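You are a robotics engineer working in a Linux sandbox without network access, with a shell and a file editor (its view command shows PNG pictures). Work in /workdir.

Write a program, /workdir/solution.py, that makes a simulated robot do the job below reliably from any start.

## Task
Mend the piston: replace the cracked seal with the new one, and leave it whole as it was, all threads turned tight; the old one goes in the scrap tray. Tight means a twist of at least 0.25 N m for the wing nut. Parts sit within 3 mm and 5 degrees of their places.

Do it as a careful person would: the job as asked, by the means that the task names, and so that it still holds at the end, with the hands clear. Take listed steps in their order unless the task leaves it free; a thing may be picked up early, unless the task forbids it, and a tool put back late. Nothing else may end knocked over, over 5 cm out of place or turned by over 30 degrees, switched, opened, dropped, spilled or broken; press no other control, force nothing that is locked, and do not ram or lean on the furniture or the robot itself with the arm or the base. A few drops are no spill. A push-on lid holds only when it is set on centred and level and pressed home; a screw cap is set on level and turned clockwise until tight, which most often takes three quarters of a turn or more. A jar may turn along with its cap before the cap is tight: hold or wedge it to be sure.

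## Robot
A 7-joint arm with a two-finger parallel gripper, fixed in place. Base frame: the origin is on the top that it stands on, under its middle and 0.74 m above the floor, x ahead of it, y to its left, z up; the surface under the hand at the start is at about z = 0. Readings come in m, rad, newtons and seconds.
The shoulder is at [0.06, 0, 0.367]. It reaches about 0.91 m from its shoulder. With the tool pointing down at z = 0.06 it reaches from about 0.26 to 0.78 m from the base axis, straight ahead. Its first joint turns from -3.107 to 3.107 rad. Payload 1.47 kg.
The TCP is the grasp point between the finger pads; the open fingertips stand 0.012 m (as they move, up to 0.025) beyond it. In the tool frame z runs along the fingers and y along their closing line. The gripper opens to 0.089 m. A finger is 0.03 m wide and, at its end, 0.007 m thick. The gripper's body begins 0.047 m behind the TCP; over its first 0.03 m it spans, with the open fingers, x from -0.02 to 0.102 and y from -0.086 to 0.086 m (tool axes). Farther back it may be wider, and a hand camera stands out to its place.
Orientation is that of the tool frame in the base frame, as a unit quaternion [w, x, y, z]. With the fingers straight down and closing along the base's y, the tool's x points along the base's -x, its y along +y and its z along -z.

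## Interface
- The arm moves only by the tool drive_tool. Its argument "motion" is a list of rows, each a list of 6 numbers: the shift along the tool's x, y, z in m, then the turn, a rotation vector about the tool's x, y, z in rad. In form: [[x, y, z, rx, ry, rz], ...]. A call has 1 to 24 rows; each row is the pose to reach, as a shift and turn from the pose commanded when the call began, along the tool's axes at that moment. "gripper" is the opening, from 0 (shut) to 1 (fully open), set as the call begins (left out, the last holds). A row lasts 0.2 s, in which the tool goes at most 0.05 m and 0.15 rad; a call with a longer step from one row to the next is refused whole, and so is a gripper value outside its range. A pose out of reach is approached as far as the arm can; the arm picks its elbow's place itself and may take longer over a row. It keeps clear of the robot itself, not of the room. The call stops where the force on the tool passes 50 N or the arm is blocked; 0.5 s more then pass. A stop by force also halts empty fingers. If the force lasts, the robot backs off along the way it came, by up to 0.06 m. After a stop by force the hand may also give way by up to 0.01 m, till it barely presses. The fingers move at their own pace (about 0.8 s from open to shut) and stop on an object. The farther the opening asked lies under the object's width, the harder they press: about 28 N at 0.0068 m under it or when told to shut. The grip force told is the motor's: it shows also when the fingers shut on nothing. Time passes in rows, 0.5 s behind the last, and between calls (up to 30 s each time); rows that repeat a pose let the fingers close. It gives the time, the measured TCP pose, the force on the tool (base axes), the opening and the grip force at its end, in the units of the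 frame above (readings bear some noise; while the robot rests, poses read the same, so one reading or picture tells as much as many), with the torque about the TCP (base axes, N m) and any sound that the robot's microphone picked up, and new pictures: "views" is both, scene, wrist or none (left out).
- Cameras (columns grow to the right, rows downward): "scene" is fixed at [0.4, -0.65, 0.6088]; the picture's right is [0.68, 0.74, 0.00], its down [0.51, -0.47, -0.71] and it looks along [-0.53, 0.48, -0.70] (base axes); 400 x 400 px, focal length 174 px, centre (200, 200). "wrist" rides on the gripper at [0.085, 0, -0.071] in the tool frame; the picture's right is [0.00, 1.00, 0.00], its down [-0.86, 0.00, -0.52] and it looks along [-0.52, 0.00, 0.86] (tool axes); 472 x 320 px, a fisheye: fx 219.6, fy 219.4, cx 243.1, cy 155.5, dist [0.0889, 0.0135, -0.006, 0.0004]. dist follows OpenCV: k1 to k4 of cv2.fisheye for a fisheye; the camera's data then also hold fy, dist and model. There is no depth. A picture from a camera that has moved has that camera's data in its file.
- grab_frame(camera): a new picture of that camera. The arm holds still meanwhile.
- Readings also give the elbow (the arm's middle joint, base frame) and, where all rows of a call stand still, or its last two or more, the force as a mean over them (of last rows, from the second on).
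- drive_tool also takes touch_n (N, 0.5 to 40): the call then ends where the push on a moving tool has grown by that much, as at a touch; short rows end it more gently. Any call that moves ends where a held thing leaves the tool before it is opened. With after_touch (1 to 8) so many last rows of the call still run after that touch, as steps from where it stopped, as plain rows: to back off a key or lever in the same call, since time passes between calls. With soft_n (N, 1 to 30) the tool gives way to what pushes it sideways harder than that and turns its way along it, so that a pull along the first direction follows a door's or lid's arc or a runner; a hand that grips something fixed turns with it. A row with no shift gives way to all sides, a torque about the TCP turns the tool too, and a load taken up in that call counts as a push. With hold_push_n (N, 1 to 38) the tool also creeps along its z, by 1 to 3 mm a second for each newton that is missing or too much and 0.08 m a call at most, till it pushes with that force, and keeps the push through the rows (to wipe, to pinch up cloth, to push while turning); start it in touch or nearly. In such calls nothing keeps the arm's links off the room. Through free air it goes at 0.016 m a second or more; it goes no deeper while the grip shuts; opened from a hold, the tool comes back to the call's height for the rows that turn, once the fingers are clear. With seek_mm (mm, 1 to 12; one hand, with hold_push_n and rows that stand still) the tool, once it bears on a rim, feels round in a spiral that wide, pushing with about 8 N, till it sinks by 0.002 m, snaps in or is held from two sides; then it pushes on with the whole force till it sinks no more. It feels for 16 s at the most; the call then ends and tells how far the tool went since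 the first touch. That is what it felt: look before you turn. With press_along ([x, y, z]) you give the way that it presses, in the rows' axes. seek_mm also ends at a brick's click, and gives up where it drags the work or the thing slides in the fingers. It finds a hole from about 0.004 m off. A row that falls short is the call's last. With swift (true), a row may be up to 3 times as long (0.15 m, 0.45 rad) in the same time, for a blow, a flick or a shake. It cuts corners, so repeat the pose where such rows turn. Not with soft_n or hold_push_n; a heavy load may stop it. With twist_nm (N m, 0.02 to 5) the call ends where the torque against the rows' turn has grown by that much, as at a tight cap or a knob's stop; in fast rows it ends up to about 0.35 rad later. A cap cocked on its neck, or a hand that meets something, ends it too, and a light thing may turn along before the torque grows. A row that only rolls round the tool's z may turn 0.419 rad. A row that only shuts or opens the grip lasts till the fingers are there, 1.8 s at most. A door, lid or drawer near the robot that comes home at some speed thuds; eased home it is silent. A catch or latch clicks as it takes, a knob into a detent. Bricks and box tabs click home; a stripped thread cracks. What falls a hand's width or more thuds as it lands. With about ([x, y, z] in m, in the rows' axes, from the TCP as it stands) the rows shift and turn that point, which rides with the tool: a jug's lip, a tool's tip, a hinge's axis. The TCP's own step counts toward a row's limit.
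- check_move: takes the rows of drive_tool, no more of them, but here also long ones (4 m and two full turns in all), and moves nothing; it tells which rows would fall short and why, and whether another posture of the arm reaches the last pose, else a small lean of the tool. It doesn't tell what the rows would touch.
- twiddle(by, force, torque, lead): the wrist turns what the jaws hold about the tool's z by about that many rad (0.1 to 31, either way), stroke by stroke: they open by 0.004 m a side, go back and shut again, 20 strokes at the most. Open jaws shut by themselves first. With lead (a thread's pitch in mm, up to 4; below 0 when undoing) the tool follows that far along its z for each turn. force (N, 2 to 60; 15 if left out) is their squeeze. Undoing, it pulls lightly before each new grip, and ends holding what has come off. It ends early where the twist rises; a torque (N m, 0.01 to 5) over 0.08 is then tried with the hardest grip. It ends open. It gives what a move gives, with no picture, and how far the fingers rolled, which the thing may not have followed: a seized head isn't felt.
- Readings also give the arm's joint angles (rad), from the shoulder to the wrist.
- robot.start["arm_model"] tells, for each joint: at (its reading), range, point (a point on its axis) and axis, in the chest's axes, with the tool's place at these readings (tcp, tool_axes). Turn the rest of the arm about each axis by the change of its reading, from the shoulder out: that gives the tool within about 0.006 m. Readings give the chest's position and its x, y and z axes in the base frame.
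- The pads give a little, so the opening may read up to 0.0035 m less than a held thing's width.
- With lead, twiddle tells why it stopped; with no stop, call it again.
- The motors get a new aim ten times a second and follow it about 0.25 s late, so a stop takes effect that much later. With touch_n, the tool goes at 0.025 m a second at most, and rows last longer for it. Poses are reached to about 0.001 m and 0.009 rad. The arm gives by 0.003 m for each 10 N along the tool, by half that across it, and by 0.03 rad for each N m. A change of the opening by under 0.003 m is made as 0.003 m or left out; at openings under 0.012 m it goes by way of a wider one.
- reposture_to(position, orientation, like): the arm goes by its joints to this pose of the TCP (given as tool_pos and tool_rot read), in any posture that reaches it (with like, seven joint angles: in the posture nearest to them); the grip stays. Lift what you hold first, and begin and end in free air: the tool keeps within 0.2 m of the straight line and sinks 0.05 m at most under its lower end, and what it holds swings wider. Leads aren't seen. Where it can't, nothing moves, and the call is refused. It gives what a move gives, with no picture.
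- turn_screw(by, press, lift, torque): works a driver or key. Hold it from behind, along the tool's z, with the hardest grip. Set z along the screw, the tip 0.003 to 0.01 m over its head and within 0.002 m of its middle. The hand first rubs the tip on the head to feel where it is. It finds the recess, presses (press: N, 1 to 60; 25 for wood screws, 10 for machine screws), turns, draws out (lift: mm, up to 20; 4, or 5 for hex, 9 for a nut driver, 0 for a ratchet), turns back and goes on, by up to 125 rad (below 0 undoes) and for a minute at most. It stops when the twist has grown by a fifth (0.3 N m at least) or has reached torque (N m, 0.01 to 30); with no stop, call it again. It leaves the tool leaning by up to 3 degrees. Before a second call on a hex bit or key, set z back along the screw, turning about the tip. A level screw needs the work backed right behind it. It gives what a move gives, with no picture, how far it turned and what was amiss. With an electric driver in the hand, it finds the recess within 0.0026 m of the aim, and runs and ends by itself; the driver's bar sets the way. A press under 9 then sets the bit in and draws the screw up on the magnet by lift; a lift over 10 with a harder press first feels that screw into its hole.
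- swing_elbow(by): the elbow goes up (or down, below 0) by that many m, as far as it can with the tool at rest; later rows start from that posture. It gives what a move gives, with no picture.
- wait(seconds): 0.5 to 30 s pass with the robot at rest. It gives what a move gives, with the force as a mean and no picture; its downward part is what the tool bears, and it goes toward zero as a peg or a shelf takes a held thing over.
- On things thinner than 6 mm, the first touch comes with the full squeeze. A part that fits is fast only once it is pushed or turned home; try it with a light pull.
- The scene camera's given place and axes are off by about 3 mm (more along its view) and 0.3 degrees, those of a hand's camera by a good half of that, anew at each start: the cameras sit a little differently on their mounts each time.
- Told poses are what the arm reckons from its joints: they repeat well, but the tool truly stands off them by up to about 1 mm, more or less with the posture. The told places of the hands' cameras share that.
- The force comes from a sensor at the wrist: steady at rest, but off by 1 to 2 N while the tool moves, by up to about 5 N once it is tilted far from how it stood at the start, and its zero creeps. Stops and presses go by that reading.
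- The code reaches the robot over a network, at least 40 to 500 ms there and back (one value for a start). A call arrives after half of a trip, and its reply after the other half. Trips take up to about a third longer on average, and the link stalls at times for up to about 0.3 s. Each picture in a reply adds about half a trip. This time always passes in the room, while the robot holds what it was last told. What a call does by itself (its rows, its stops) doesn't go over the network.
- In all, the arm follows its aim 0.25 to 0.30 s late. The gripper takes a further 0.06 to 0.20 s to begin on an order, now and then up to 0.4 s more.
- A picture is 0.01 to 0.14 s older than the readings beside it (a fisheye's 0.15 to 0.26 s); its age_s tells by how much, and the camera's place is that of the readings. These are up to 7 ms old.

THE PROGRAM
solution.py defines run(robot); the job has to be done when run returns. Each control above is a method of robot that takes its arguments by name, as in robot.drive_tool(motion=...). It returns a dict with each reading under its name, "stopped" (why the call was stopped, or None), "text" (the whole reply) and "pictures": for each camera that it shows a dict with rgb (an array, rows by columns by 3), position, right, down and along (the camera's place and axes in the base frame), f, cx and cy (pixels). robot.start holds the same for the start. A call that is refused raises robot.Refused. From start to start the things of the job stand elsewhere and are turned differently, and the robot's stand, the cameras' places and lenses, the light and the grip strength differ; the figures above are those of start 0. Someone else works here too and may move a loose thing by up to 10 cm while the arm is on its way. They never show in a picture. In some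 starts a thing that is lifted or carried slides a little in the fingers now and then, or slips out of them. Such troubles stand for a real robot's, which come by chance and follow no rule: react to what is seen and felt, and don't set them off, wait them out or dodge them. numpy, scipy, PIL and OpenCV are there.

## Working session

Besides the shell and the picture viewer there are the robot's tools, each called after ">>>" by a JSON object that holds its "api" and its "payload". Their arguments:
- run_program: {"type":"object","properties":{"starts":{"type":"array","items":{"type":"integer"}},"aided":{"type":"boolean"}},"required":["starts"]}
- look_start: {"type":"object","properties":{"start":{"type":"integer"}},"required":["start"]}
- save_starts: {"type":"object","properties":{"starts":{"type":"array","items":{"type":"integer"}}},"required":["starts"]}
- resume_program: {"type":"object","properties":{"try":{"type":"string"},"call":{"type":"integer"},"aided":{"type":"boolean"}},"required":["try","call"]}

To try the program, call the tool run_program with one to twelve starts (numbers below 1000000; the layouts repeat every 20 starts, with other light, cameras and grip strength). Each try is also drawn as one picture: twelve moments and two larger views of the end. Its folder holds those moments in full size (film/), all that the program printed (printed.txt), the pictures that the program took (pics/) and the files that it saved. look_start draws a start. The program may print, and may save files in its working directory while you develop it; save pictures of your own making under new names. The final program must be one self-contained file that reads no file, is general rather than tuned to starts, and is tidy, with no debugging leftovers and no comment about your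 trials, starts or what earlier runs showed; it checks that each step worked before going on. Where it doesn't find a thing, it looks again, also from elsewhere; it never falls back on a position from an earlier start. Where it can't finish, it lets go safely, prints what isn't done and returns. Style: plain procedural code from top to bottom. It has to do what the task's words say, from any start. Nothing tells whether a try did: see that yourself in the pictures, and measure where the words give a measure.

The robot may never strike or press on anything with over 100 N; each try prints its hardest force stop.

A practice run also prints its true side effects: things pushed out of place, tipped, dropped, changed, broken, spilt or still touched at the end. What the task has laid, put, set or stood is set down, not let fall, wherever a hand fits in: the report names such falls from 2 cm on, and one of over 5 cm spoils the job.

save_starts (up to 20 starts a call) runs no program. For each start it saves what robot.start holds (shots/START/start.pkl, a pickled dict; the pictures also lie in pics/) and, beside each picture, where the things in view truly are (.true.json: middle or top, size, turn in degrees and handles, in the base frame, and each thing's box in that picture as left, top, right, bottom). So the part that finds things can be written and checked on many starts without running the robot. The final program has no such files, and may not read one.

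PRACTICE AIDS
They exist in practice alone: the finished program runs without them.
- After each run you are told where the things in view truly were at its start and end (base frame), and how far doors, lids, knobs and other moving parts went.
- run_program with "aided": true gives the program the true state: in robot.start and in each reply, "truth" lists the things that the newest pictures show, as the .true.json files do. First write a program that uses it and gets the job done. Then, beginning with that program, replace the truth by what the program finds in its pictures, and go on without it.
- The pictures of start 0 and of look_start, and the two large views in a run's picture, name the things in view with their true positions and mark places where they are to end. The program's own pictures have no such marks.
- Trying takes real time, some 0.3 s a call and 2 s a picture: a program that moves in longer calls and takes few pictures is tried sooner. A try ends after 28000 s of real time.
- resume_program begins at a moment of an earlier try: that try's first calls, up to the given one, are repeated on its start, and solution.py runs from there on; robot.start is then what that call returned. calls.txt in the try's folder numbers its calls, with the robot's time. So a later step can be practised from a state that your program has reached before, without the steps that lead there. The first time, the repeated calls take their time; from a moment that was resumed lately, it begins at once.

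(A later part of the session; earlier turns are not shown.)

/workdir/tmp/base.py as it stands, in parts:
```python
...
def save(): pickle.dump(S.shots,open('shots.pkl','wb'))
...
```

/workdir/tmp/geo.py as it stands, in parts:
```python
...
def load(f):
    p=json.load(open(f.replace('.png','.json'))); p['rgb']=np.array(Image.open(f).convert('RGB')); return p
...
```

View /workdir/tmp/a.png

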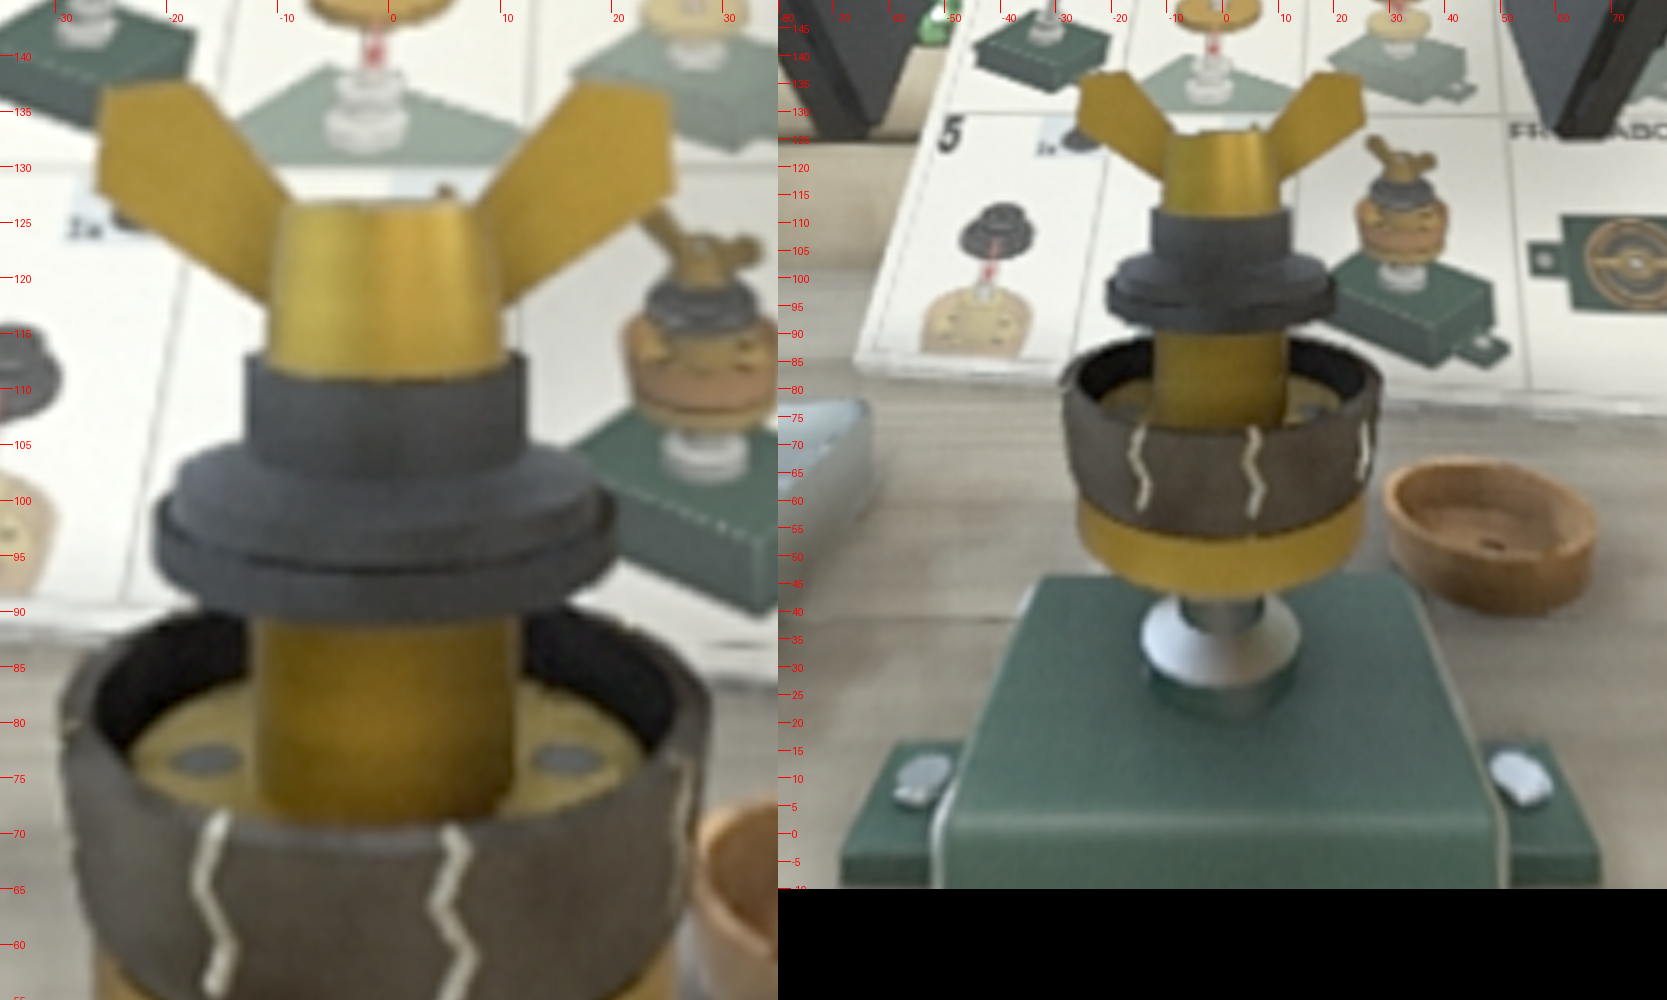

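```bash
cd /workdir; mkdir -p src; cat > src/10_shapes.py <<'E'
MM = 0.001
UP = np.array([0.0, 0.0, 1.0])
CELL = 0.25                      # mm, grain of the section masks


def make_shape(sections, wing=None):
    """A solid of revolution from closed (radius, height) sections in mm, with two flat wings if given."""
    def mask(polygons):
        grid = np.zeros((640, 160), np.uint8)
        for polygon in polygons:
            cv2.fillPoly(grid, [np.round(np.array(polygon) / CELL).astype(np.int32)], 1)
        return cv2.erode(grid, np.ones((3, 3), np.uint8)) > 0

    points, tangents = [], []
    for radius, height in sorted({corner for section in sections for corner in section}):
        count = int(radius * 2.5)
        for a in np.linspace(0, 2 * np.pi, count, endpoint=False):
            points.append([radius * np.cos(a), radius * np.sin(a), height])
            tangents.append([-np.sin(a), np.cos(a), 0.0])
    for (x0, z0), (x1, z1) in zip(wing or [], (wing or [])[1:]):
        length = np.hypot(x1 - x0, z1 - z0)
        for t in np.arange(1.0, length, 1.5) / length:
            for sx, sy in ((1, 1), (1, -1), (-1, 1), (-1, -1)):
                points.append([sx * (x0 + t * (x1 - x0)), sy * WING_HALF, z0 + t * (z1 - z0)])
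                tangents.append([sx * (x1 - x0) / length, 0.0, (z1 - z0) / length])
    walls = [(a, b) for section in sections for a, b in zip(section, section[1:]) if b[1] - a[1] > 3]
    return SimpleNamespace(points=np.array(points) * MM, tangents=np.array(tangents), walls=walls,
                           body=mask(sections), wings=mask([wing]) if wing else None)


def raised(section, height):
    return [(r, z + height) for r, z in section]


E
cat > src/20_fit.py <<'E'
def project(view, points, mount):
    """Pixels of base-frame points in a wrist picture; mount is the camera's shift and turn on its bracket."""
    d = ((points - view.place) @ view.axes - mount[:3]) @ Rotation.from_rotvec(mount[3:]).as_matrix()
    side = np.hypot(d[..., 0], d[..., 1]) + 1e-12
    angle = np.arctan2(side, d[..., 2])
    bent = angle * np.polyval(np.r_[view.dist[::-1], 1.0], np.minimum(angle, 1.5) ** 2)
    return view.centre + view.focal * d[..., :2] * (bent / side)[..., None]


def sample(image, pixels):
    """Image values between pixels, for an array of pixels of any shape."""
    flat = np.zeros((-(-pixels[..., 0].size // 1000) * 1000, 2), np.float32)
    flat[:pixels[..., 0].size] = pixels.reshape(-1, 2)
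    values = cv2.remap(image, flat.reshape(-1, 1000, 2), None, cv2.INTER_LINEAR, borderMode=cv2.BORDER_REPLICATE)
    return values.reshape(len(flat), -1)[:pixels[..., 0].size].reshape(pixels.shape[:-1] + image.shape[2:])


def make_view(picture, reading):
    """A wrist picture with its camera and the hand's pose."""
    u, _, vt = np.linalg.svd(np.array([picture["right"], picture["down"], picture["along"]], float).T)
    rgb = np.asarray(picture["rgb"], np.float32)
    return SimpleNamespace(rgb=rgb, smooth=cv2.GaussianBlur(rgb, (0, 0), 0.7), axes=u @ vt,
                           place=np.array(picture["position"], float), dist=np.array(picture["dist"], float),
                           focal=np.array([picture["f"], picture["fy"]]),
                           centre=np.array([picture["cx"], picture["cy"]]),
                           tool=pose_of(reading), opening=reading["opening"])


def in_sight(view, points, mount):
    """Which points lie in the picture and are hidden by neither the fingers nor the hand."""
    pixels = project(view, points, mount)
    height, width = view.rgb.shape[:2]
    seen = np.all((pixels > 3) & (pixels < [width - 4, height - 35]), axis=-1)
    eye = (view.place + view.axes @ mount[:3] - view.tool[0]) @ view.tool[1]
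    ray = (points - view.tool[0]) @ view.tool[1] - eye
    ray[..., 1] = np.abs(ray[..., 1]) + 1e-9
    eye[1] = 0.0
    half, tip = view.opening / 2, tip_reach(view.opening)
    for low, high in (([-0.016, half - 0.0005, tip - 0.06], [0.016, half + 0.009, tip + 0.001]),
                      ([-0.016, half + 0.004, tip - 0.1], [0.016, half + 0.016, tip - 0.02]),
                      ([-0.018, half + 0.004, tip - 0.1], [0.018, 0.09, tip - 0.045])):
        a, b = (np.array(low) - eye) / ray, (np.array(high) - eye) / ray
        enter, leave = np.minimum(a, b).max(axis=-1), np.maximum(a, b).min(axis=-1)
        seen &= ~((enter < leave) & (enter < 1.0) & (leave > 0.0))
    return seen


def inside(shape, points):
    """Which points, in the shape's own frame, lie in its material."""
    x, y, z = np.moveaxis(points / MM, -1, 0)
    row = np.clip(np.round(z / CELL), 0, 639).astype(int)
    hit = shape.body[row, np.minimum(np.round(np.hypot(x, y) / CELL), 159).astype(int)]
    if shape.wings is not None:
        hit |= shape.wings[row, np.minimum(np.round(np.abs(x) / CELL), 159).astype(int)] & (np.abs(y) < WING_HALF - CELL)
    return hit & (z > 0)


def outline(shape, pose, view, mount):
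    """The shape's edges that the picture can show: their points in the shape's frame and their pixel normals."""
    eye = (view.place - pose[0]) @ pose[1]
    points, tangents = [shape.points], [shape.tangents]
    for (r0, z0), (r1, z1) in shape.walls:
        slope = (r1 - r0) / (z1 - z0)
        graze = (r0 + slope * (eye[2] / MM - z0)) * MM / np.hypot(eye[0], eye[1])
        if abs(graze) < 0.9:
            z = np.arange(z0 + 1.0, z1, 2.0)[:, None]
            for a in np.arctan2(eye[1], eye[0]) + np.arccos(graze) * np.array([-1, 1]):
                outward = np.array([np.cos(a), np.sin(a), 0.0])
                points.append(((r0 + slope * (z - z0)) * outward + z * UP) * MM)
                tangents.append(np.tile(slope * outward + UP, (len(z), 1)))
    points, tangents = np.vstack(points), np.vstack(tangents)
    rays = (eye - points) / np.linalg.norm(eye - points, axis=1, keepdims=True)
    seen = ~inside(shape, points[:, None] + rays[:, None] * np.arange(0.6, 70, 0.8)[:, None] * MM).any(axis=1)
    seen &= in_sight(view, placed(pose, points), mount)
    points, tangents = points[seen], tangents[seen]
    along = project(view, placed(pose, points + tangents * 1e-4), mount) - project(view, placed(pose, points), mount)
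    along /= np.linalg.norm(along, axis=1, keepdims=True) + 1e-12
    return points, along[:, ::-1] * [1, -1]


def contrast(view, pixels, normals):
    """The colour step across each pixel along its normal."""
    return np.linalg.norm(sample(view.smooth, pixels + 0.7 * normals) - sample(view.smooth, pixels - 0.7 * normals), axis=-1)


def nearest_edges(view, pixels, normals, reach):
    """For each pixel, how far along its normal the picture's edge lies, and how much to trust that."""
    offsets = np.arange(-reach - 0.5, reach + 0.75, 0.25)
    steps = contrast(view, pixels[:, None] + offsets[:, None] * normals[:, None], normals[:, None])
    steps = cv2.GaussianBlur(steps, (5, 1), 1.0)
    before, here, after = steps[:, :-2], steps[:, 1:-1], steps[:, 2:]
    merit = np.where((here > before) & (here >= after), here * np.exp(-(offsets[1:-1] / reach) ** 2), 0.0)
    best = (np.arange(len(pixels)), merit.argmax(axis=1))
    shift = 0.125 * (after[best] - before[best]) / np.maximum(2 * here[best] - before[best] - after[best], 1e-6)
    strength = np.where(merit[best] > 0, here[best], 0.0)
    return offsets[1:-1][best[1]] + np.clip(shift, -0.25, 0.25), strength ** 2 / (strength ** 2 + 12.0 ** 2)


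def fit(shape, pose, views, mount, slack, axes=np.eye(3), reaches=(3, 2, 1.5, 1.2, 1.2)):
    """Fit the shape's pose to the pictures' edges.

    slack says how far the shift and the turn about the given axes may stray from the pose given, and, with six more
    numbers, how far the camera's mount may. Returns the pose, the mount and the share of the edges that match.
    """
    slack = np.r_[slack, np.zeros(12 - len(slack))]
    free = np.flatnonzero(slack)

    def state(x):
        change = np.zeros(12)
        change[free] = x * slack[free]
        turn = Rotation.from_rotvec(axes @ change[3:6]).as_matrix()
        return (pose[0] + axes @ change[:3], turn @ pose[1]), mount + change[6:]

    x, match = np.zeros(len(free)), 0.0
    for reach in reaches:
        rows, misses, trusts = [], [], []
        now, now_mount = state(x)
        nudged = [state(x + 1e-3 * step) for step in np.eye(len(free))]
        for view in views:
            points, normals = outline(shape, now, view, now_mount)
            if len(points) < 20:
                continue
            pixels = project(view, placed(now, points), now_mount)
            miss, trust = nearest_edges(view, pixels, normals, reach)
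            moved = [project(view, placed(p, points), m) - pixels for p, m in nudged]
            rows.append(np.einsum("kni,ni->nk", np.array(moved), normals) / 1e-3)
            misses.append(miss)
            trusts.append(trust)
        if not rows:
            return pose, mount, 0.0
        rows, misses, trusts = np.vstack(rows), np.concatenate(misses), np.concatenate(trusts)
        step = np.zeros(len(free))
        for _ in range(5):
            agree = trusts / (1 + ((misses - rows @ step) / (0.35 * reach)) ** 2)
            step = np.linalg.solve((rows.T * agree) @ rows + np.eye(len(free)), (rows.T * agree) @ misses - x)
        x, match = x + step, float(np.mean(trusts * (np.abs(misses - rows @ step) < 0.6)))
    return (*state(x), match)


E
cat > src/05_head.py <<'E'
from types import SimpleNamespace

import cv2
import numpy as np
from scipy.spatial.transform import Rotation

WING_HALF = 2.4


def pose_of(reading):
    w, x, y, z = reading["tool_rot"]
    return np.array(reading["tool_pos"], float), Rotation.from_quat([x, y, z, w]).as_matrix()


def placed(pose, points):
    return points @ pose[1].T + pose[0]


def spin(yaw):
    return Rotation.from_euler("z", yaw).as_matrix()


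def tip_reach(opening):
    """How far the fingertips stand beyond the TCP."""
    return float(np.interp(opening, [0.0, 0.026, 0.044, 0.062, 0.08, 0.089], [0.025, 0.025, 0.0235, 0.0205, 0.0158, 0.012]))


E
cat > tmp/g1.py <<'E'
import pickle,sys
for f in ('05_head','10_shapes','20_fit'): exec(open(f'src/{f}.py').read())
from PIL import Image, ImageDraw
G=dict(so0=27.5,so1=29,si1=26.3,si0=24.5,sf=3,sh=17,hole=5.5,dr=23.5,dt=6,hr=12,w0=21,w0h=4,w1=19.5,w1h=7,w2=12.7,w2h=9,wh=17,n0=11,n1=9,nh=14,nhole=5.,br=26,bz=58,a1=5.3,b0=26,b1=15.5,c0=25,c1=24,d0=17.5,d1=25)
def shapes(G):
    g=SimpleNamespace(**G)
    seal=[(g.hole,0),(g.so0,0),(g.so1,g.sh),(g.si1,g.sh),(g.si0,g.sf),(g.hole,g.sf)]
    spr=[(g.hole,0),(g.dr,0),(g.dr,g.dt),(g.hr,g.dt),(g.hr,26),(g.hole,26)]
    wt=[(g.hole,0),(g.w0,0),(g.w0,g.w0h),(g.w1,g.w0h),(g.w1,g.w1h),(g.w2,g.w2h),(g.w2,g.wh),(g.hole,g.wh)]
    nut=[(g.nhole,0),(g.n0,0),(g.n1,g.nh),(g.nhole,g.nh)]
    wing=[(10.3,g.a1),(g.b0,g.b1),(g.c0,g.c1),(g.d0,g.d1),(9,14.3)]
    body=[(0,g.bz),(g.br,g.bz),(g.br,66),(0,66)]
    return dict(seal=make_shape([seal]),spr=make_shape([spr]),wt=make_shape([wt]),nut=make_shape([nut],wing),
      stack=make_shape([body,raised(seal,66),raised(spr,69),raised(wt,95),raised(nut,112)],raised(wing,112)))
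def overlay(shape,pose,view,mount,size=110,scale=5):
    pts,n=outline(shape,pose,view,mount); px=project(view,placed(pose,pts),mount); c=np.round((px.min(0)+px.max(0))/2).astype(int)-size//2
    im=Image.fromarray(np.uint8(255*(view.rgb/255)**0.7)).crop((c[0],c[1],c[0]+size,c[1]+size)).resize((size*scale,)*2,Image.BICUBIC); d=ImageDraw.Draw(im)
    for p in (px-c+0.5)*scale: d.ellipse([p[0]-1,p[1]-1,p[0]+1,p[1]+1],fill=(255,0,0))
    return im
def tile(ims,cols,out='tmp/a.png'):
    w=max(i.width for i in ims);h=max(i.height for i in ims)
    M=Image.new('RGB',(w*cols,h*((len(ims)+cols-1)//cols)))
    for k,i in enumerate(ims): M.paste(i,((k%cols)*w,(k//cols)*h))
    M.save(out)
V=lambda s: make_view(s[1]['pictures']['wrist'],s[2])
if __name__=='__main__':
    sh=pickle.load(open('runs/009_start0/shots.pkl','rb')); views=[V(s) for s in sh]
    S=shapes(G); pose=(np.array([0.14142,-0.35355,0]),spin(np.radians(135))); mount=np.zeros(6)
    for it in range(2):
        pose,mount,m=fit(S['stack'],pose,views[3:],mount,[.005,.005,0,0,0,.1]+[.002]*3+[.004]*3); print(pose[0]*1000,mount*1000,m)
    s6={s[0]:V(s) for s in pickle.load(open('runs/006_start0/shots.pkl','rb'))}
    s7={s[0]:V(s) for s in pickle.load(open('runs/007_start0/shots.pkl','rb'))}
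    ims=[overlay(S['stack'],pose,views[3],mount),overlay(S['stack'],pose,views[5],mount)]
    for n,v,p,y in (('nut',s6['laid wing nut'],[.27,-.291],110),('wt',s6['laid valve weight'],[.33,-.351],0),('spr',s6['laid spreader'],[.208,-.23],0),('seal',s6['old gripped'],[.1414,-.3535,.066],0)):
        ps,_,m=fit(S[n],(np.r_[p,0][:3],spin(np.radians(y))),[v],mount,[.005,.005,0,0,0,.2]); print(n,ps[0]*1000,m)
        ims.append(overlay(S[n],ps,v,mount,*((79,7) if n!='seal' else (137,4))))
    tile(ims,3)
E
python3 tmp/g1.py
```

```text
[ 139.97702532 -353.21305266    0.        ] [-2.03417065 -0.13962035  0.51333538 -1.59678417  0.84808768  1.13663172] 0.4287911057472229
[ 139.95587888 -353.2031303     0.        ] [-2.05746517 -0.12892169  0.46378148 -1.61955125  0.92431738  1.01031434] 0.4290888011455536
nut [ 268.44592047 -290.20744603    0.        ] 0.5362184047698975
wt [ 329.01357095 -350.50674731    0.        ] 0.5455058813095093
spr [ 207.08268229 -229.78034931    0.        ] 0.6338887214660645
seal [ 139.79092432 -353.10360778   66.        ] 0.3448646664619446
```

View /workdir/tmp/a.png

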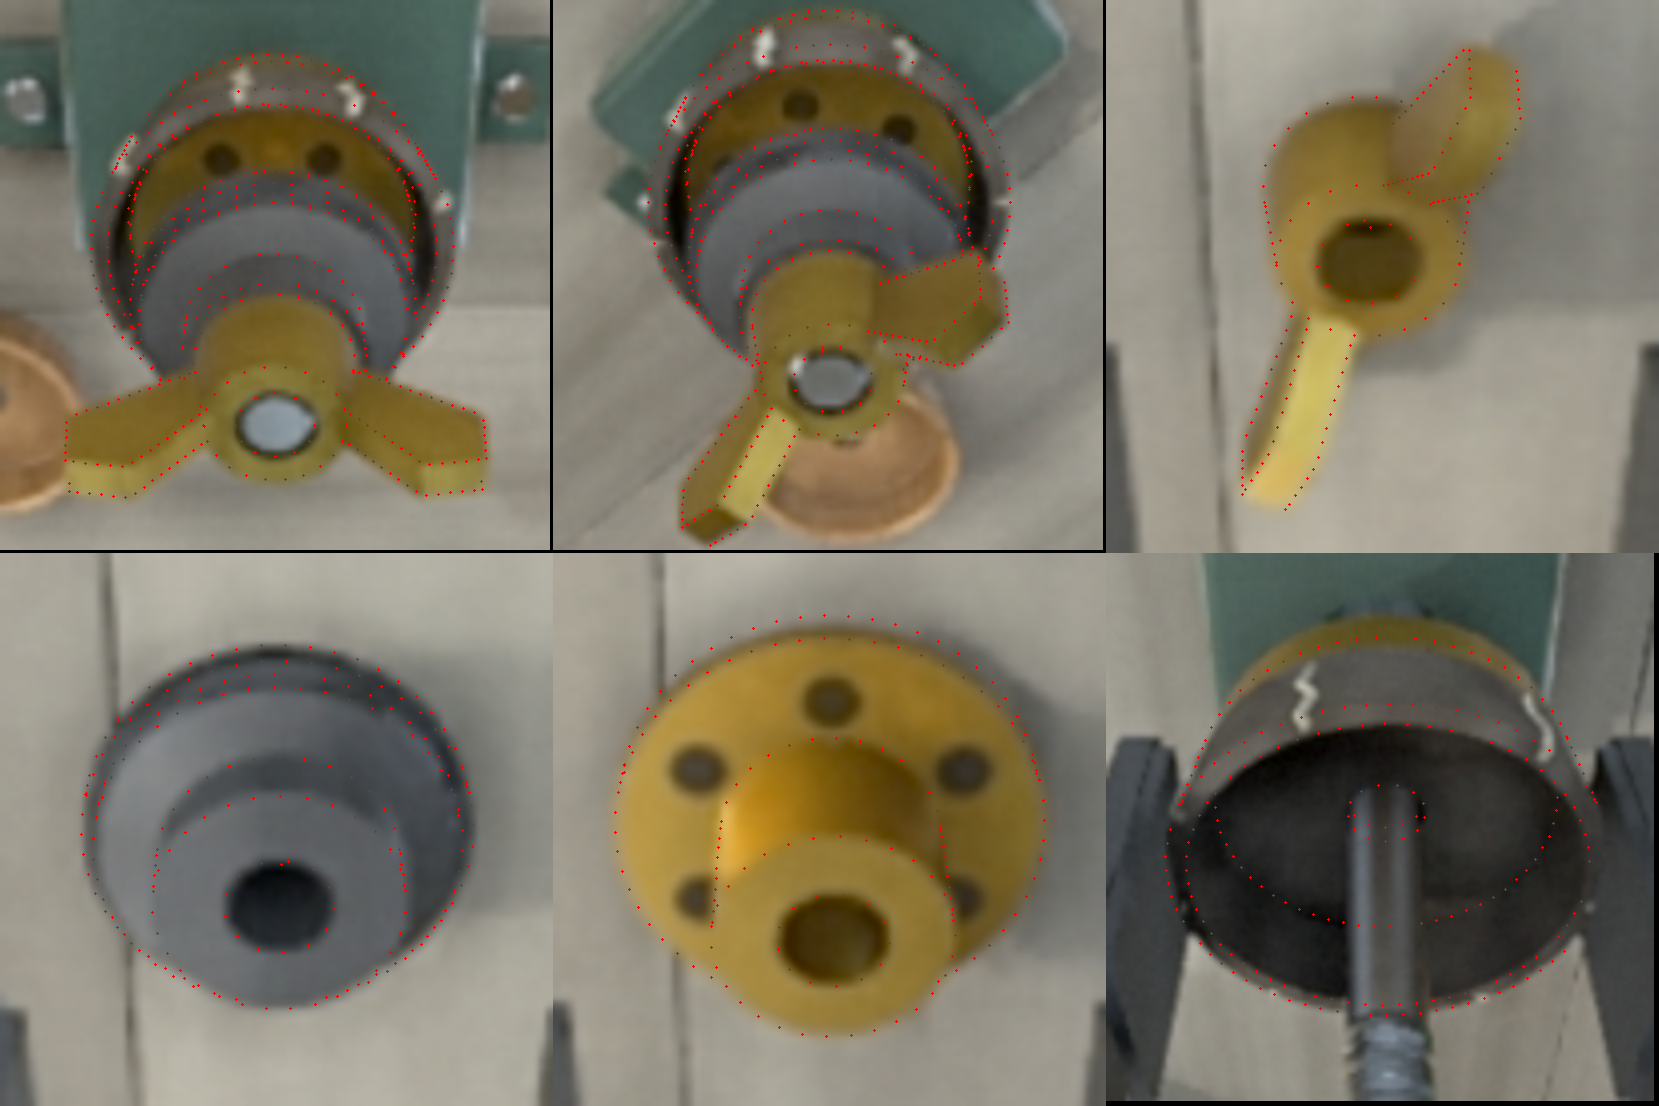

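```bash
cd /workdir; cat > tmp/g2.py <<'E'
exec(open('tmp/g1.py').read().split("if __name__")[0])
np.set_printoptions(precision=2,suppress=True,linewidth=200)
sh=pickle.load(open('runs/009_start0/shots.pkl','rb')); views=[V(s) for s in sh]
S=shapes(G); pose=(np.array([0.14142,-0.35355,0]),spin(np.radians(135))); mount=np.zeros(6)
for it in range(2):
    pose,mount,m=fit(S['stack'],pose,views[3:],mount,[.005,.005,0,0,0,.1]+[.002]*3+[.004]*3)
s6=pickle.load(open('runs/006_start0/shots.pkl','rb'))
for v,s in zip(views[3:]+[V(s6[0])],sh[3:]+[s6[0]]):
    ps,_,m=fit(S['stack'],pose,[v],mount,[.005,.005,0,0,0,.1]); print(ps[0][:2]*1000,'%.2f'%m,v.tool[0]*1000,(v.place-v.tool[0])@v.tool[1]*1000,v.tool[1][:2,2]*1000,np.array(s[2]['joint angles']))
E
python3 tmp/g2.py
```

```text
[ 140.05 -353.35] 0.40 [ 141.5 -354.1  165.1] [ 84.44  -0.9  -71.67] [ 0.76 -1.85] [-1.25 -0.04 -0.1   2.63 -0.01  0.56 -2.12]
[ 140.06 -353.12] 0.41 [ 141.5 -353.9  250.5] [ 84.32  -1.12 -71.23] [ 1.53 -3.7 ] [-1.24 -0.26 -0.11  2.54 -0.04  0.85 -2.1 ]
[ 139.98 -352.88] 0.40 [ 142.  -353.5  164.4] [ 83.66  -0.16 -72.37] [-2. -2.] [-1.27 -0.04 -0.07  2.63 -0.01  0.55 -1.34]
[ 140.03 -353.34] 0.38 [ 141.2 -353.3  250.3] [ 83.7   -0.05 -71.6 ] [ 0. -4.] [-1.35 -0.26  0.    2.54 -0.    0.85 -1.35]
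[ 139.84 -353.31] 0.48 [ 141.4 -353.7  164.9] [ 83.92   0.84 -72.18] [-5.23 -2.17] [-1.39 -0.04  0.05  2.63 -0.01  0.55 -0.56]
[ 140.28 -353.18] 0.39 [ 141.5 -353.4  249.6] [ 84.26   0.67 -72.33] [-3.37 -2.94] [-1.37 -0.25  0.03  2.54  0.    0.85 -0.56]
[ 139.97 -353.27] 0.48 [ 141.4 -353.8  164.6] [ 84.9    1.06 -72.1 ] [0. 0.] [-1.42 -0.04  0.07  2.63  0.01  0.56  0.22]
[ 139.92 -353.  ] 0.40 [ 141.4 -353.7  250.2] [ 84.9    1.3  -71.28] [ 1.41 -1.41] [-1.48 -0.26  0.13  2.54  0.04  0.85  0.19]
[ 139.81 -353.19] 0.46 [ 141.8 -353.9  164.4] [ 85.72   0.81 -72.36] [-0.77  1.85] [-1.53 -0.04  0.19  2.62  0.01  0.56  1.  ]
[ 139.82 -353.1 ] 0.40 [ 141.6 -353.7  249.6] [ 85.7    1.26 -72.4 ] [0. 0.] [-1.5  -0.25  0.16  2.54  0.05  0.85  0.97]
[ 139.94 -353.32] 0.46 [ 141.4 -353.9  165.1] [ 86.3    0.39 -71.7 ] [-0.  2.] [-1.56 -0.04  0.22  2.62  0.02  0.56  1.78]
[ 140.26 -353.27] 0.45 [ 141.4 -353.2  250. ] [ 86.3   -0.13 -71.9 ] [-0.01 -4.  ] [-1.63 -0.26  0.28  2.54  0.1   0.85  1.72]
[ 139.92 -353.25] 0.52 [ 141.7 -354.   165. ] [ 86.2   -0.82 -71.7 ] [0. 0.] [-1.7  -0.04  0.35  2.63  0.03  0.56  2.56]
[ 140.03 -353.31] 0.44 [ 141.7 -353.5  250. ] [ 85.92  -0.89 -71.86] [ 1.85 -0.76] [-1.66 -0.27  0.31  2.54  0.11  0.85  2.5 ]
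[ 140.26 -353.25] 0.49 [ 141.8 -353.3  169.7] [ 84.07   0.74 -72.35] [ 1.85 -0.77] [-1.44 -0.06  0.1   2.62  0.01  0.57 -0.56]
```

```bash
cd /workdir; python3 - <<'E'
import re
s=open('src/20_fit.py').read()
s=s.replace('''def make_view(picture, reading):
    """A wrist picture with its camera and the hand's pose."""
    u, _, vt = np.linalg.svd(np.array([picture["right"], picture["down"], picture["along"]], float).T)
    rgb = np.asarray(picture["rgb"], np.float32)
    return SimpleNamespace(rgb=rgb, smooth=cv2.GaussianBlur(rgb, (0, 0), 0.7), axes=u @ vt,
                           place=np.array(picture["position"], float), dist=np.array(picture["dist"], float),
''','''def camera_axes(picture):
    u, _, vt = np.linalg.svd(np.array([picture["right"], picture["down"], picture["along"]], float).T)
    return u @ vt


def make_view(picture, reading, bracket):
    """A wrist picture with the hand's pose; bracket leads from the TCP to the camera, in the camera's axes."""
    rgb, axes = np.asarray(picture["rgb"], np.float32), camera_axes(picture)
    return SimpleNamespace(rgb=rgb, smooth=cv2.GaussianBlur(rgb, (0, 0), 0.7), axes=axes,
                           place=pose_of(reading)[0] + axes @ bracket, dist=np.array(picture["dist"], float),
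''')
open('src/20_fit.py','w').write(s)
s=open('tmp/g1.py').read()
s=s.replace("V=lambda s: make_view(s[1]['pictures']['wrist'],s[2])","BR=np.array([0.085,0,-0.071])@np.array([[0,1,0],[-0.8557,0,-0.5174],[-0.5174,0,0.8557]]).T\nV=lambda s: make_view(s[1]['pictures']['wrist'],s[2],BR)")
open('tmp/g1.py','w').write(s)
E
cat > tmp/g3.py <<'E'
exec(open('tmp/g1.py').read().split("if __name__")[0])
np.set_printoptions(precision=2,suppress=True,linewidth=200)
for k in range(0,20,2):
    d=pickle.load(open(f'shots/{k}/start.pkl','rb')); p=d['pictures']['wrist']; t=pose_of(d)
    print(k,(p['position']-t[0])@t[1]*1000,p['along']@t[1]*100,p['cx'],p['cy'],p['dist'][0])
sh=pickle.load(open('runs/009_start0/shots.pkl','rb')); views=[V(s) for s in sh]
S=shapes(G); pose=(np.array([0.14142,-0.35355,0]),spin(np.radians(135))); mount=np.zeros(6)
for it in range(2):
    pose,mount,m=fit(S['stack'],pose,views[3:],mount,[.005,.005,0,0,0,.1]+[.002]*3+[.004]*3); print(pose[0]*1000,mount*1000,m)
for v in views[3:]:
    ps,_,m=fit(S['stack'],pose,[v],mount,[.005,.005,0,0,0,.1]); print(ps[0][:2]*1000,'%.2f'%m,end='; ')
E
python3 tmp/g3.py
```

```text
0 [ 86.4    0.44 -71.6 ] [-51.74  -0.13  85.57] 243.1 155.5 0.0889
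2 [ 84.5   1.1 -71.6] [-51.71  -0.07  85.59] 243.1 155.5 0.0889
4 [ 85.2   -1.33 -71.9 ] [-51.65  -0.11  85.63] 243.1 155.5 0.0889
6 [ 86.2   0.7 -71.5] [-51.72   0.    85.59] 243.1 155.5 0.0889
8 [ 86.1  -0.5 -71.5] [-51.74  -0.2   85.57] 243.1 155.5 0.0889
10 [ 83.7  -0.2 -71.4] [-51.75  -0.07  85.58] 243.1 155.5 0.0889
12 [ 86.4   1.1 -71.9] [-51.82  -0.13  85.53] 243.1 155.5 0.0889
14 [ 85.06   1.26 -71.67] [-51.72   0.1   85.58] 243.1 155.5 0.0889
16 [ 86.   -0.9 -71.3] [-51.69   0.14  85.6 ] 243.1 155.5 0.0889
18 [ 84.54   1.17 -71.63] [-51.73   0.04  85.58] 243.1 155.5 0.0889
[ 141.23 -353.34    0.  ] [-1.64  0.35 -0.36 -0.95 -0.97 -0.  ] 0.4190503656864166
[ 141.23 -353.35    0.  ] [-1.64  0.34 -0.38 -1.05 -1.   -0.09] 0.41972583532333374
[ 141.1  -353.64] 0.39; [ 141.2  -353.65] 0.41; [ 141.42 -352.98] 0.39; [ 141.45 -353.46] 0.37; [ 141.25 -353.32] 0.47; [ 141.39 -353.38] 0.39; [ 141.09 -353.45] 0.48; [ 141.31 -353.01] 0.40; [ 140.89 -353.35] 0.47; [ 141.11 -353.73] 0.40; [ 141.17 -353.59] 0.45; [ 141.39 -353.33] 0.45; [ 141.24 -353.35] 0.52; [ 141.31 -353.15] 0.45; 
```

```bash
cd /workdir; cat > tmp/g4.py <<'E'
exec(open('tmp/g1.py').read().split("if __name__")[0])
np.set_printoptions(precision=2,suppress=True,linewidth=200)
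G.update(eval(sys.argv[1]) if len(sys.argv)>1 else {})
sh=pickle.load(open('runs/009_start0/shots.pkl','rb')); views=[V(s) for s in sh]
S=shapes(G); pose=(np.array([0.14142,-0.35355,0]),spin(np.radians(135))); mount=np.zeros(6)
for it in range(2): pose,mount,m=fit(S['stack'],pose,views,mount,[.005,.005,0,0,0,.1]+[.002]*3+[.004]*3)
print(pose[0]*1000,mount*1000,m)
def circles(shape,items):
    acc={}
    for v,ps in items:
        pts,n=outline(shape,ps,v,mount); px=project(v,placed(ps,pts),mount); miss,tr=nearest_edges(v,px,n,1.5)
        r=np.hypot(pts[:,0],pts[:,1]); out=np.c_[pts[:,:2]/r[:,None],0*r]
        J=np.c_[np.sum((project(v,placed(ps,pts+out*MM),mount)-px)*n,1),np.sum((project(v,placed(ps,pts+UP*MM),mount)-px)*n,1)]
        for i in range(len(pts)): acc.setdefault((round(r[i]*1000,2),round(pts[i,2]*1000,2)),[]).append(np.r_[J[i],miss[i],tr[i]])
    for k in sorted(acc,key=lambda k:k[::-1]):
        a=np.array(acc[k])
        if len(a)<8*len(items)*0.6 or (shape.wings is not None and abs(round(k[0]*10)-k[0]*10)+abs(round(k[1]*10)-k[1]*10)>1e-6): continue
        x=np.zeros(2)
        for _ in range(6):
            w=a[:,3]/(1+((a[:,2]-a[:,:2]@x)/.4)**2); x=np.linalg.solve((a[:,:2].T*w)@a[:,:2]+np.eye(2),(a[:,:2].T*w)@a[:,2])
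        print('  ',k,len(a),'d',x,'trust %.2f agree %.2f'%(a[:,3].mean(),w.sum()/a[:,3].sum()))
its=[(v,fit(S['stack'],pose,[v],mount,[.002,.002,.0003,0,0,0])[0]) for v in views if v.tool[0][2]<0.2]
circles(S['stack'],its)
s6={s[0]:V(s) for s in pickle.load(open('runs/006_start0/shots.pkl','rb'))}
s7={s[0]:V(s) for s in pickle.load(open('runs/007_start0/shots.pkl','rb'))}
for n,L in (('wt',[(s6['laid valve weight'],[.33,-.351,0]),(s6['over valve weight'],[.33,-.351,0.015])]),('spr',[(s6['laid spreader'],[.208,-.23,0]),(s6['over spreader'],[.209,-.23,0.0135])]),('seal',[(s6['old gripped'],[.1414,-.3535,.0665]),(s6['laid cracked seal'],[.222,-.53,.004]),(s6['old held'],[.1414,-.3535,.165])])):
    print(n); its=[(v,fit(S[n],(np.array(p),np.eye(3)),[v],mount,[.005,.005,.0003,0,0,0])[0]) for v,p in L]; circles(S[n],its)
E
python3 tmp/g4.py
```

```text
[ 141.25 -353.4     0.  ] [-1.89 -0.09 -0.32 -2.93  0.27 -1.47] 0.41482362151145935
   (np.float64(26.0), np.float64(58.0)) 225 d [-0.   -0.36] trust 0.64 agree 0.68
   (np.float64(27.5), np.float64(66.0)) 257 d [-0.09  0.34] trust 0.59 agree 0.32
   (np.float64(23.5), np.float64(69.0)) 63 d [-0.26  0.02] trust 0.83 agree 0.45
   (np.float64(24.5), np.float64(69.0)) 89 d [-0.2  -0.18] trust 0.84 agree 0.38
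   (np.float64(12.0), np.float64(75.0)) 57 d [-0.16 -0.21] trust 0.65 agree 0.65
   (np.float64(23.5), np.float64(75.0)) 282 d [0.   0.15] trust 0.79 agree 0.64
   (np.float64(26.3), np.float64(83.0)) 441 d [-0.2  -0.36] trust 0.72 agree 0.65
   (np.float64(29.0), np.float64(83.0)) 529 d [-0.05 -0.61] trust 0.69 agree 0.71
   (np.float64(21.0), np.float64(95.0)) 239 d [-0.03 -0.02] trust 0.70 agree 0.59
   (np.float64(19.5), np.float64(99.0)) 230 d [-0.49  0.17] trust 0.51 agree 0.62
   (np.float64(21.0), np.float64(99.0)) 356 d [ 0.1  -0.11] trust 0.52 agree 0.56
   (np.float64(19.5), np.float64(102.0)) 345 d [-0.22 -0.04] trust 0.73 agree 0.53
   (np.float64(12.7), np.float64(104.0)) 145 d [ 0.15 -0.11] trust 0.44 agree 0.66
   (np.float64(11.0), np.float64(112.0)) 135 d [-0.01 -0.01] trust 0.81 agree 0.79
   (np.float64(12.7), np.float64(112.0)) 187 d [0.31 0.18] trust 0.59 agree 0.64
   (np.float64(5.0), np.float64(126.0)) 120 d [0.52 0.23] trust 0.93 agree 0.60
   (np.float64(9.0), np.float64(126.0)) 220 d [0.52 0.06] trust 0.79 agree 0.61
wt
   (np.float64(21.0), np.float64(0.0)) 40 d [-0.02 -0.31] trust 0.89 agree 0.81
   (np.float64(19.5), np.float64(4.0)) 35 d [-0.35 -0.33] trust 0.58 agree 0.50
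   (np.float64(21.0), np.float64(4.0)) 58 d [ 0.16 -0.3 ] trust 0.66 agree 0.62
   (np.float64(19.5), np.float64(7.0)) 57 d [-0.15  0.22] trust 0.75 agree 0.51
   (np.float64(12.7), np.float64(9.0)) 27 d [0.34 0.05] trust 0.46 agree 0.73
   (np.float64(5.5), np.float64(17.0)) 26 d [-0.05  0.01] trust 0.86 agree 0.92
   (np.float64(12.7), np.float64(17.0)) 56 d [ 0.35 -0.11] trust 0.68 agree 0.79
spr
   (np.float64(23.5), np.float64(0.0)) 50 d [-0.54  0.42] trust 0.46 agree 0.64
   (np.float64(12.0), np.float64(6.0)) 27 d [0.08 0.13] trust 0.59 agree 0.54
   (np.float64(23.5), np.float64(6.0)) 69 d [-0.09 -0.09] trust 0.74 agree 0.82
   (np.float64(5.5), np.float64(26.0)) 26 d [-0.03 -0.04] trust 0.95 agree 0.92
   (np.float64(12.0), np.float64(26.0)) 54 d [-0.02 -0.09] trust 0.76 agree 0.80
seal
   (np.float64(5.5), np.float64(0.0)) 19 d [0.28 0.31] trust 0.64 agree 0.53
   (np.float64(27.5), np.float64(0.0)) 76 d [-0.45  0.57] trust 0.42 agree 0.47
   (np.float64(5.5), np.float64(3.0)) 39 d [0.3  0.27] trust 0.61 agree 0.67
   (np.float64(24.5), np.float64(3.0)) 107 d [-0.22 -0.32] trust 0.19 agree 0.40
   (np.float64(26.3), np.float64(17.0)) 191 d [-0.16 -0.09] trust 0.68 agree 0.74
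   (np.float64(29.0), np.float64(17.0)) 194 d [ 0.06 -0.21] trust 0.65 agree 0.70
```

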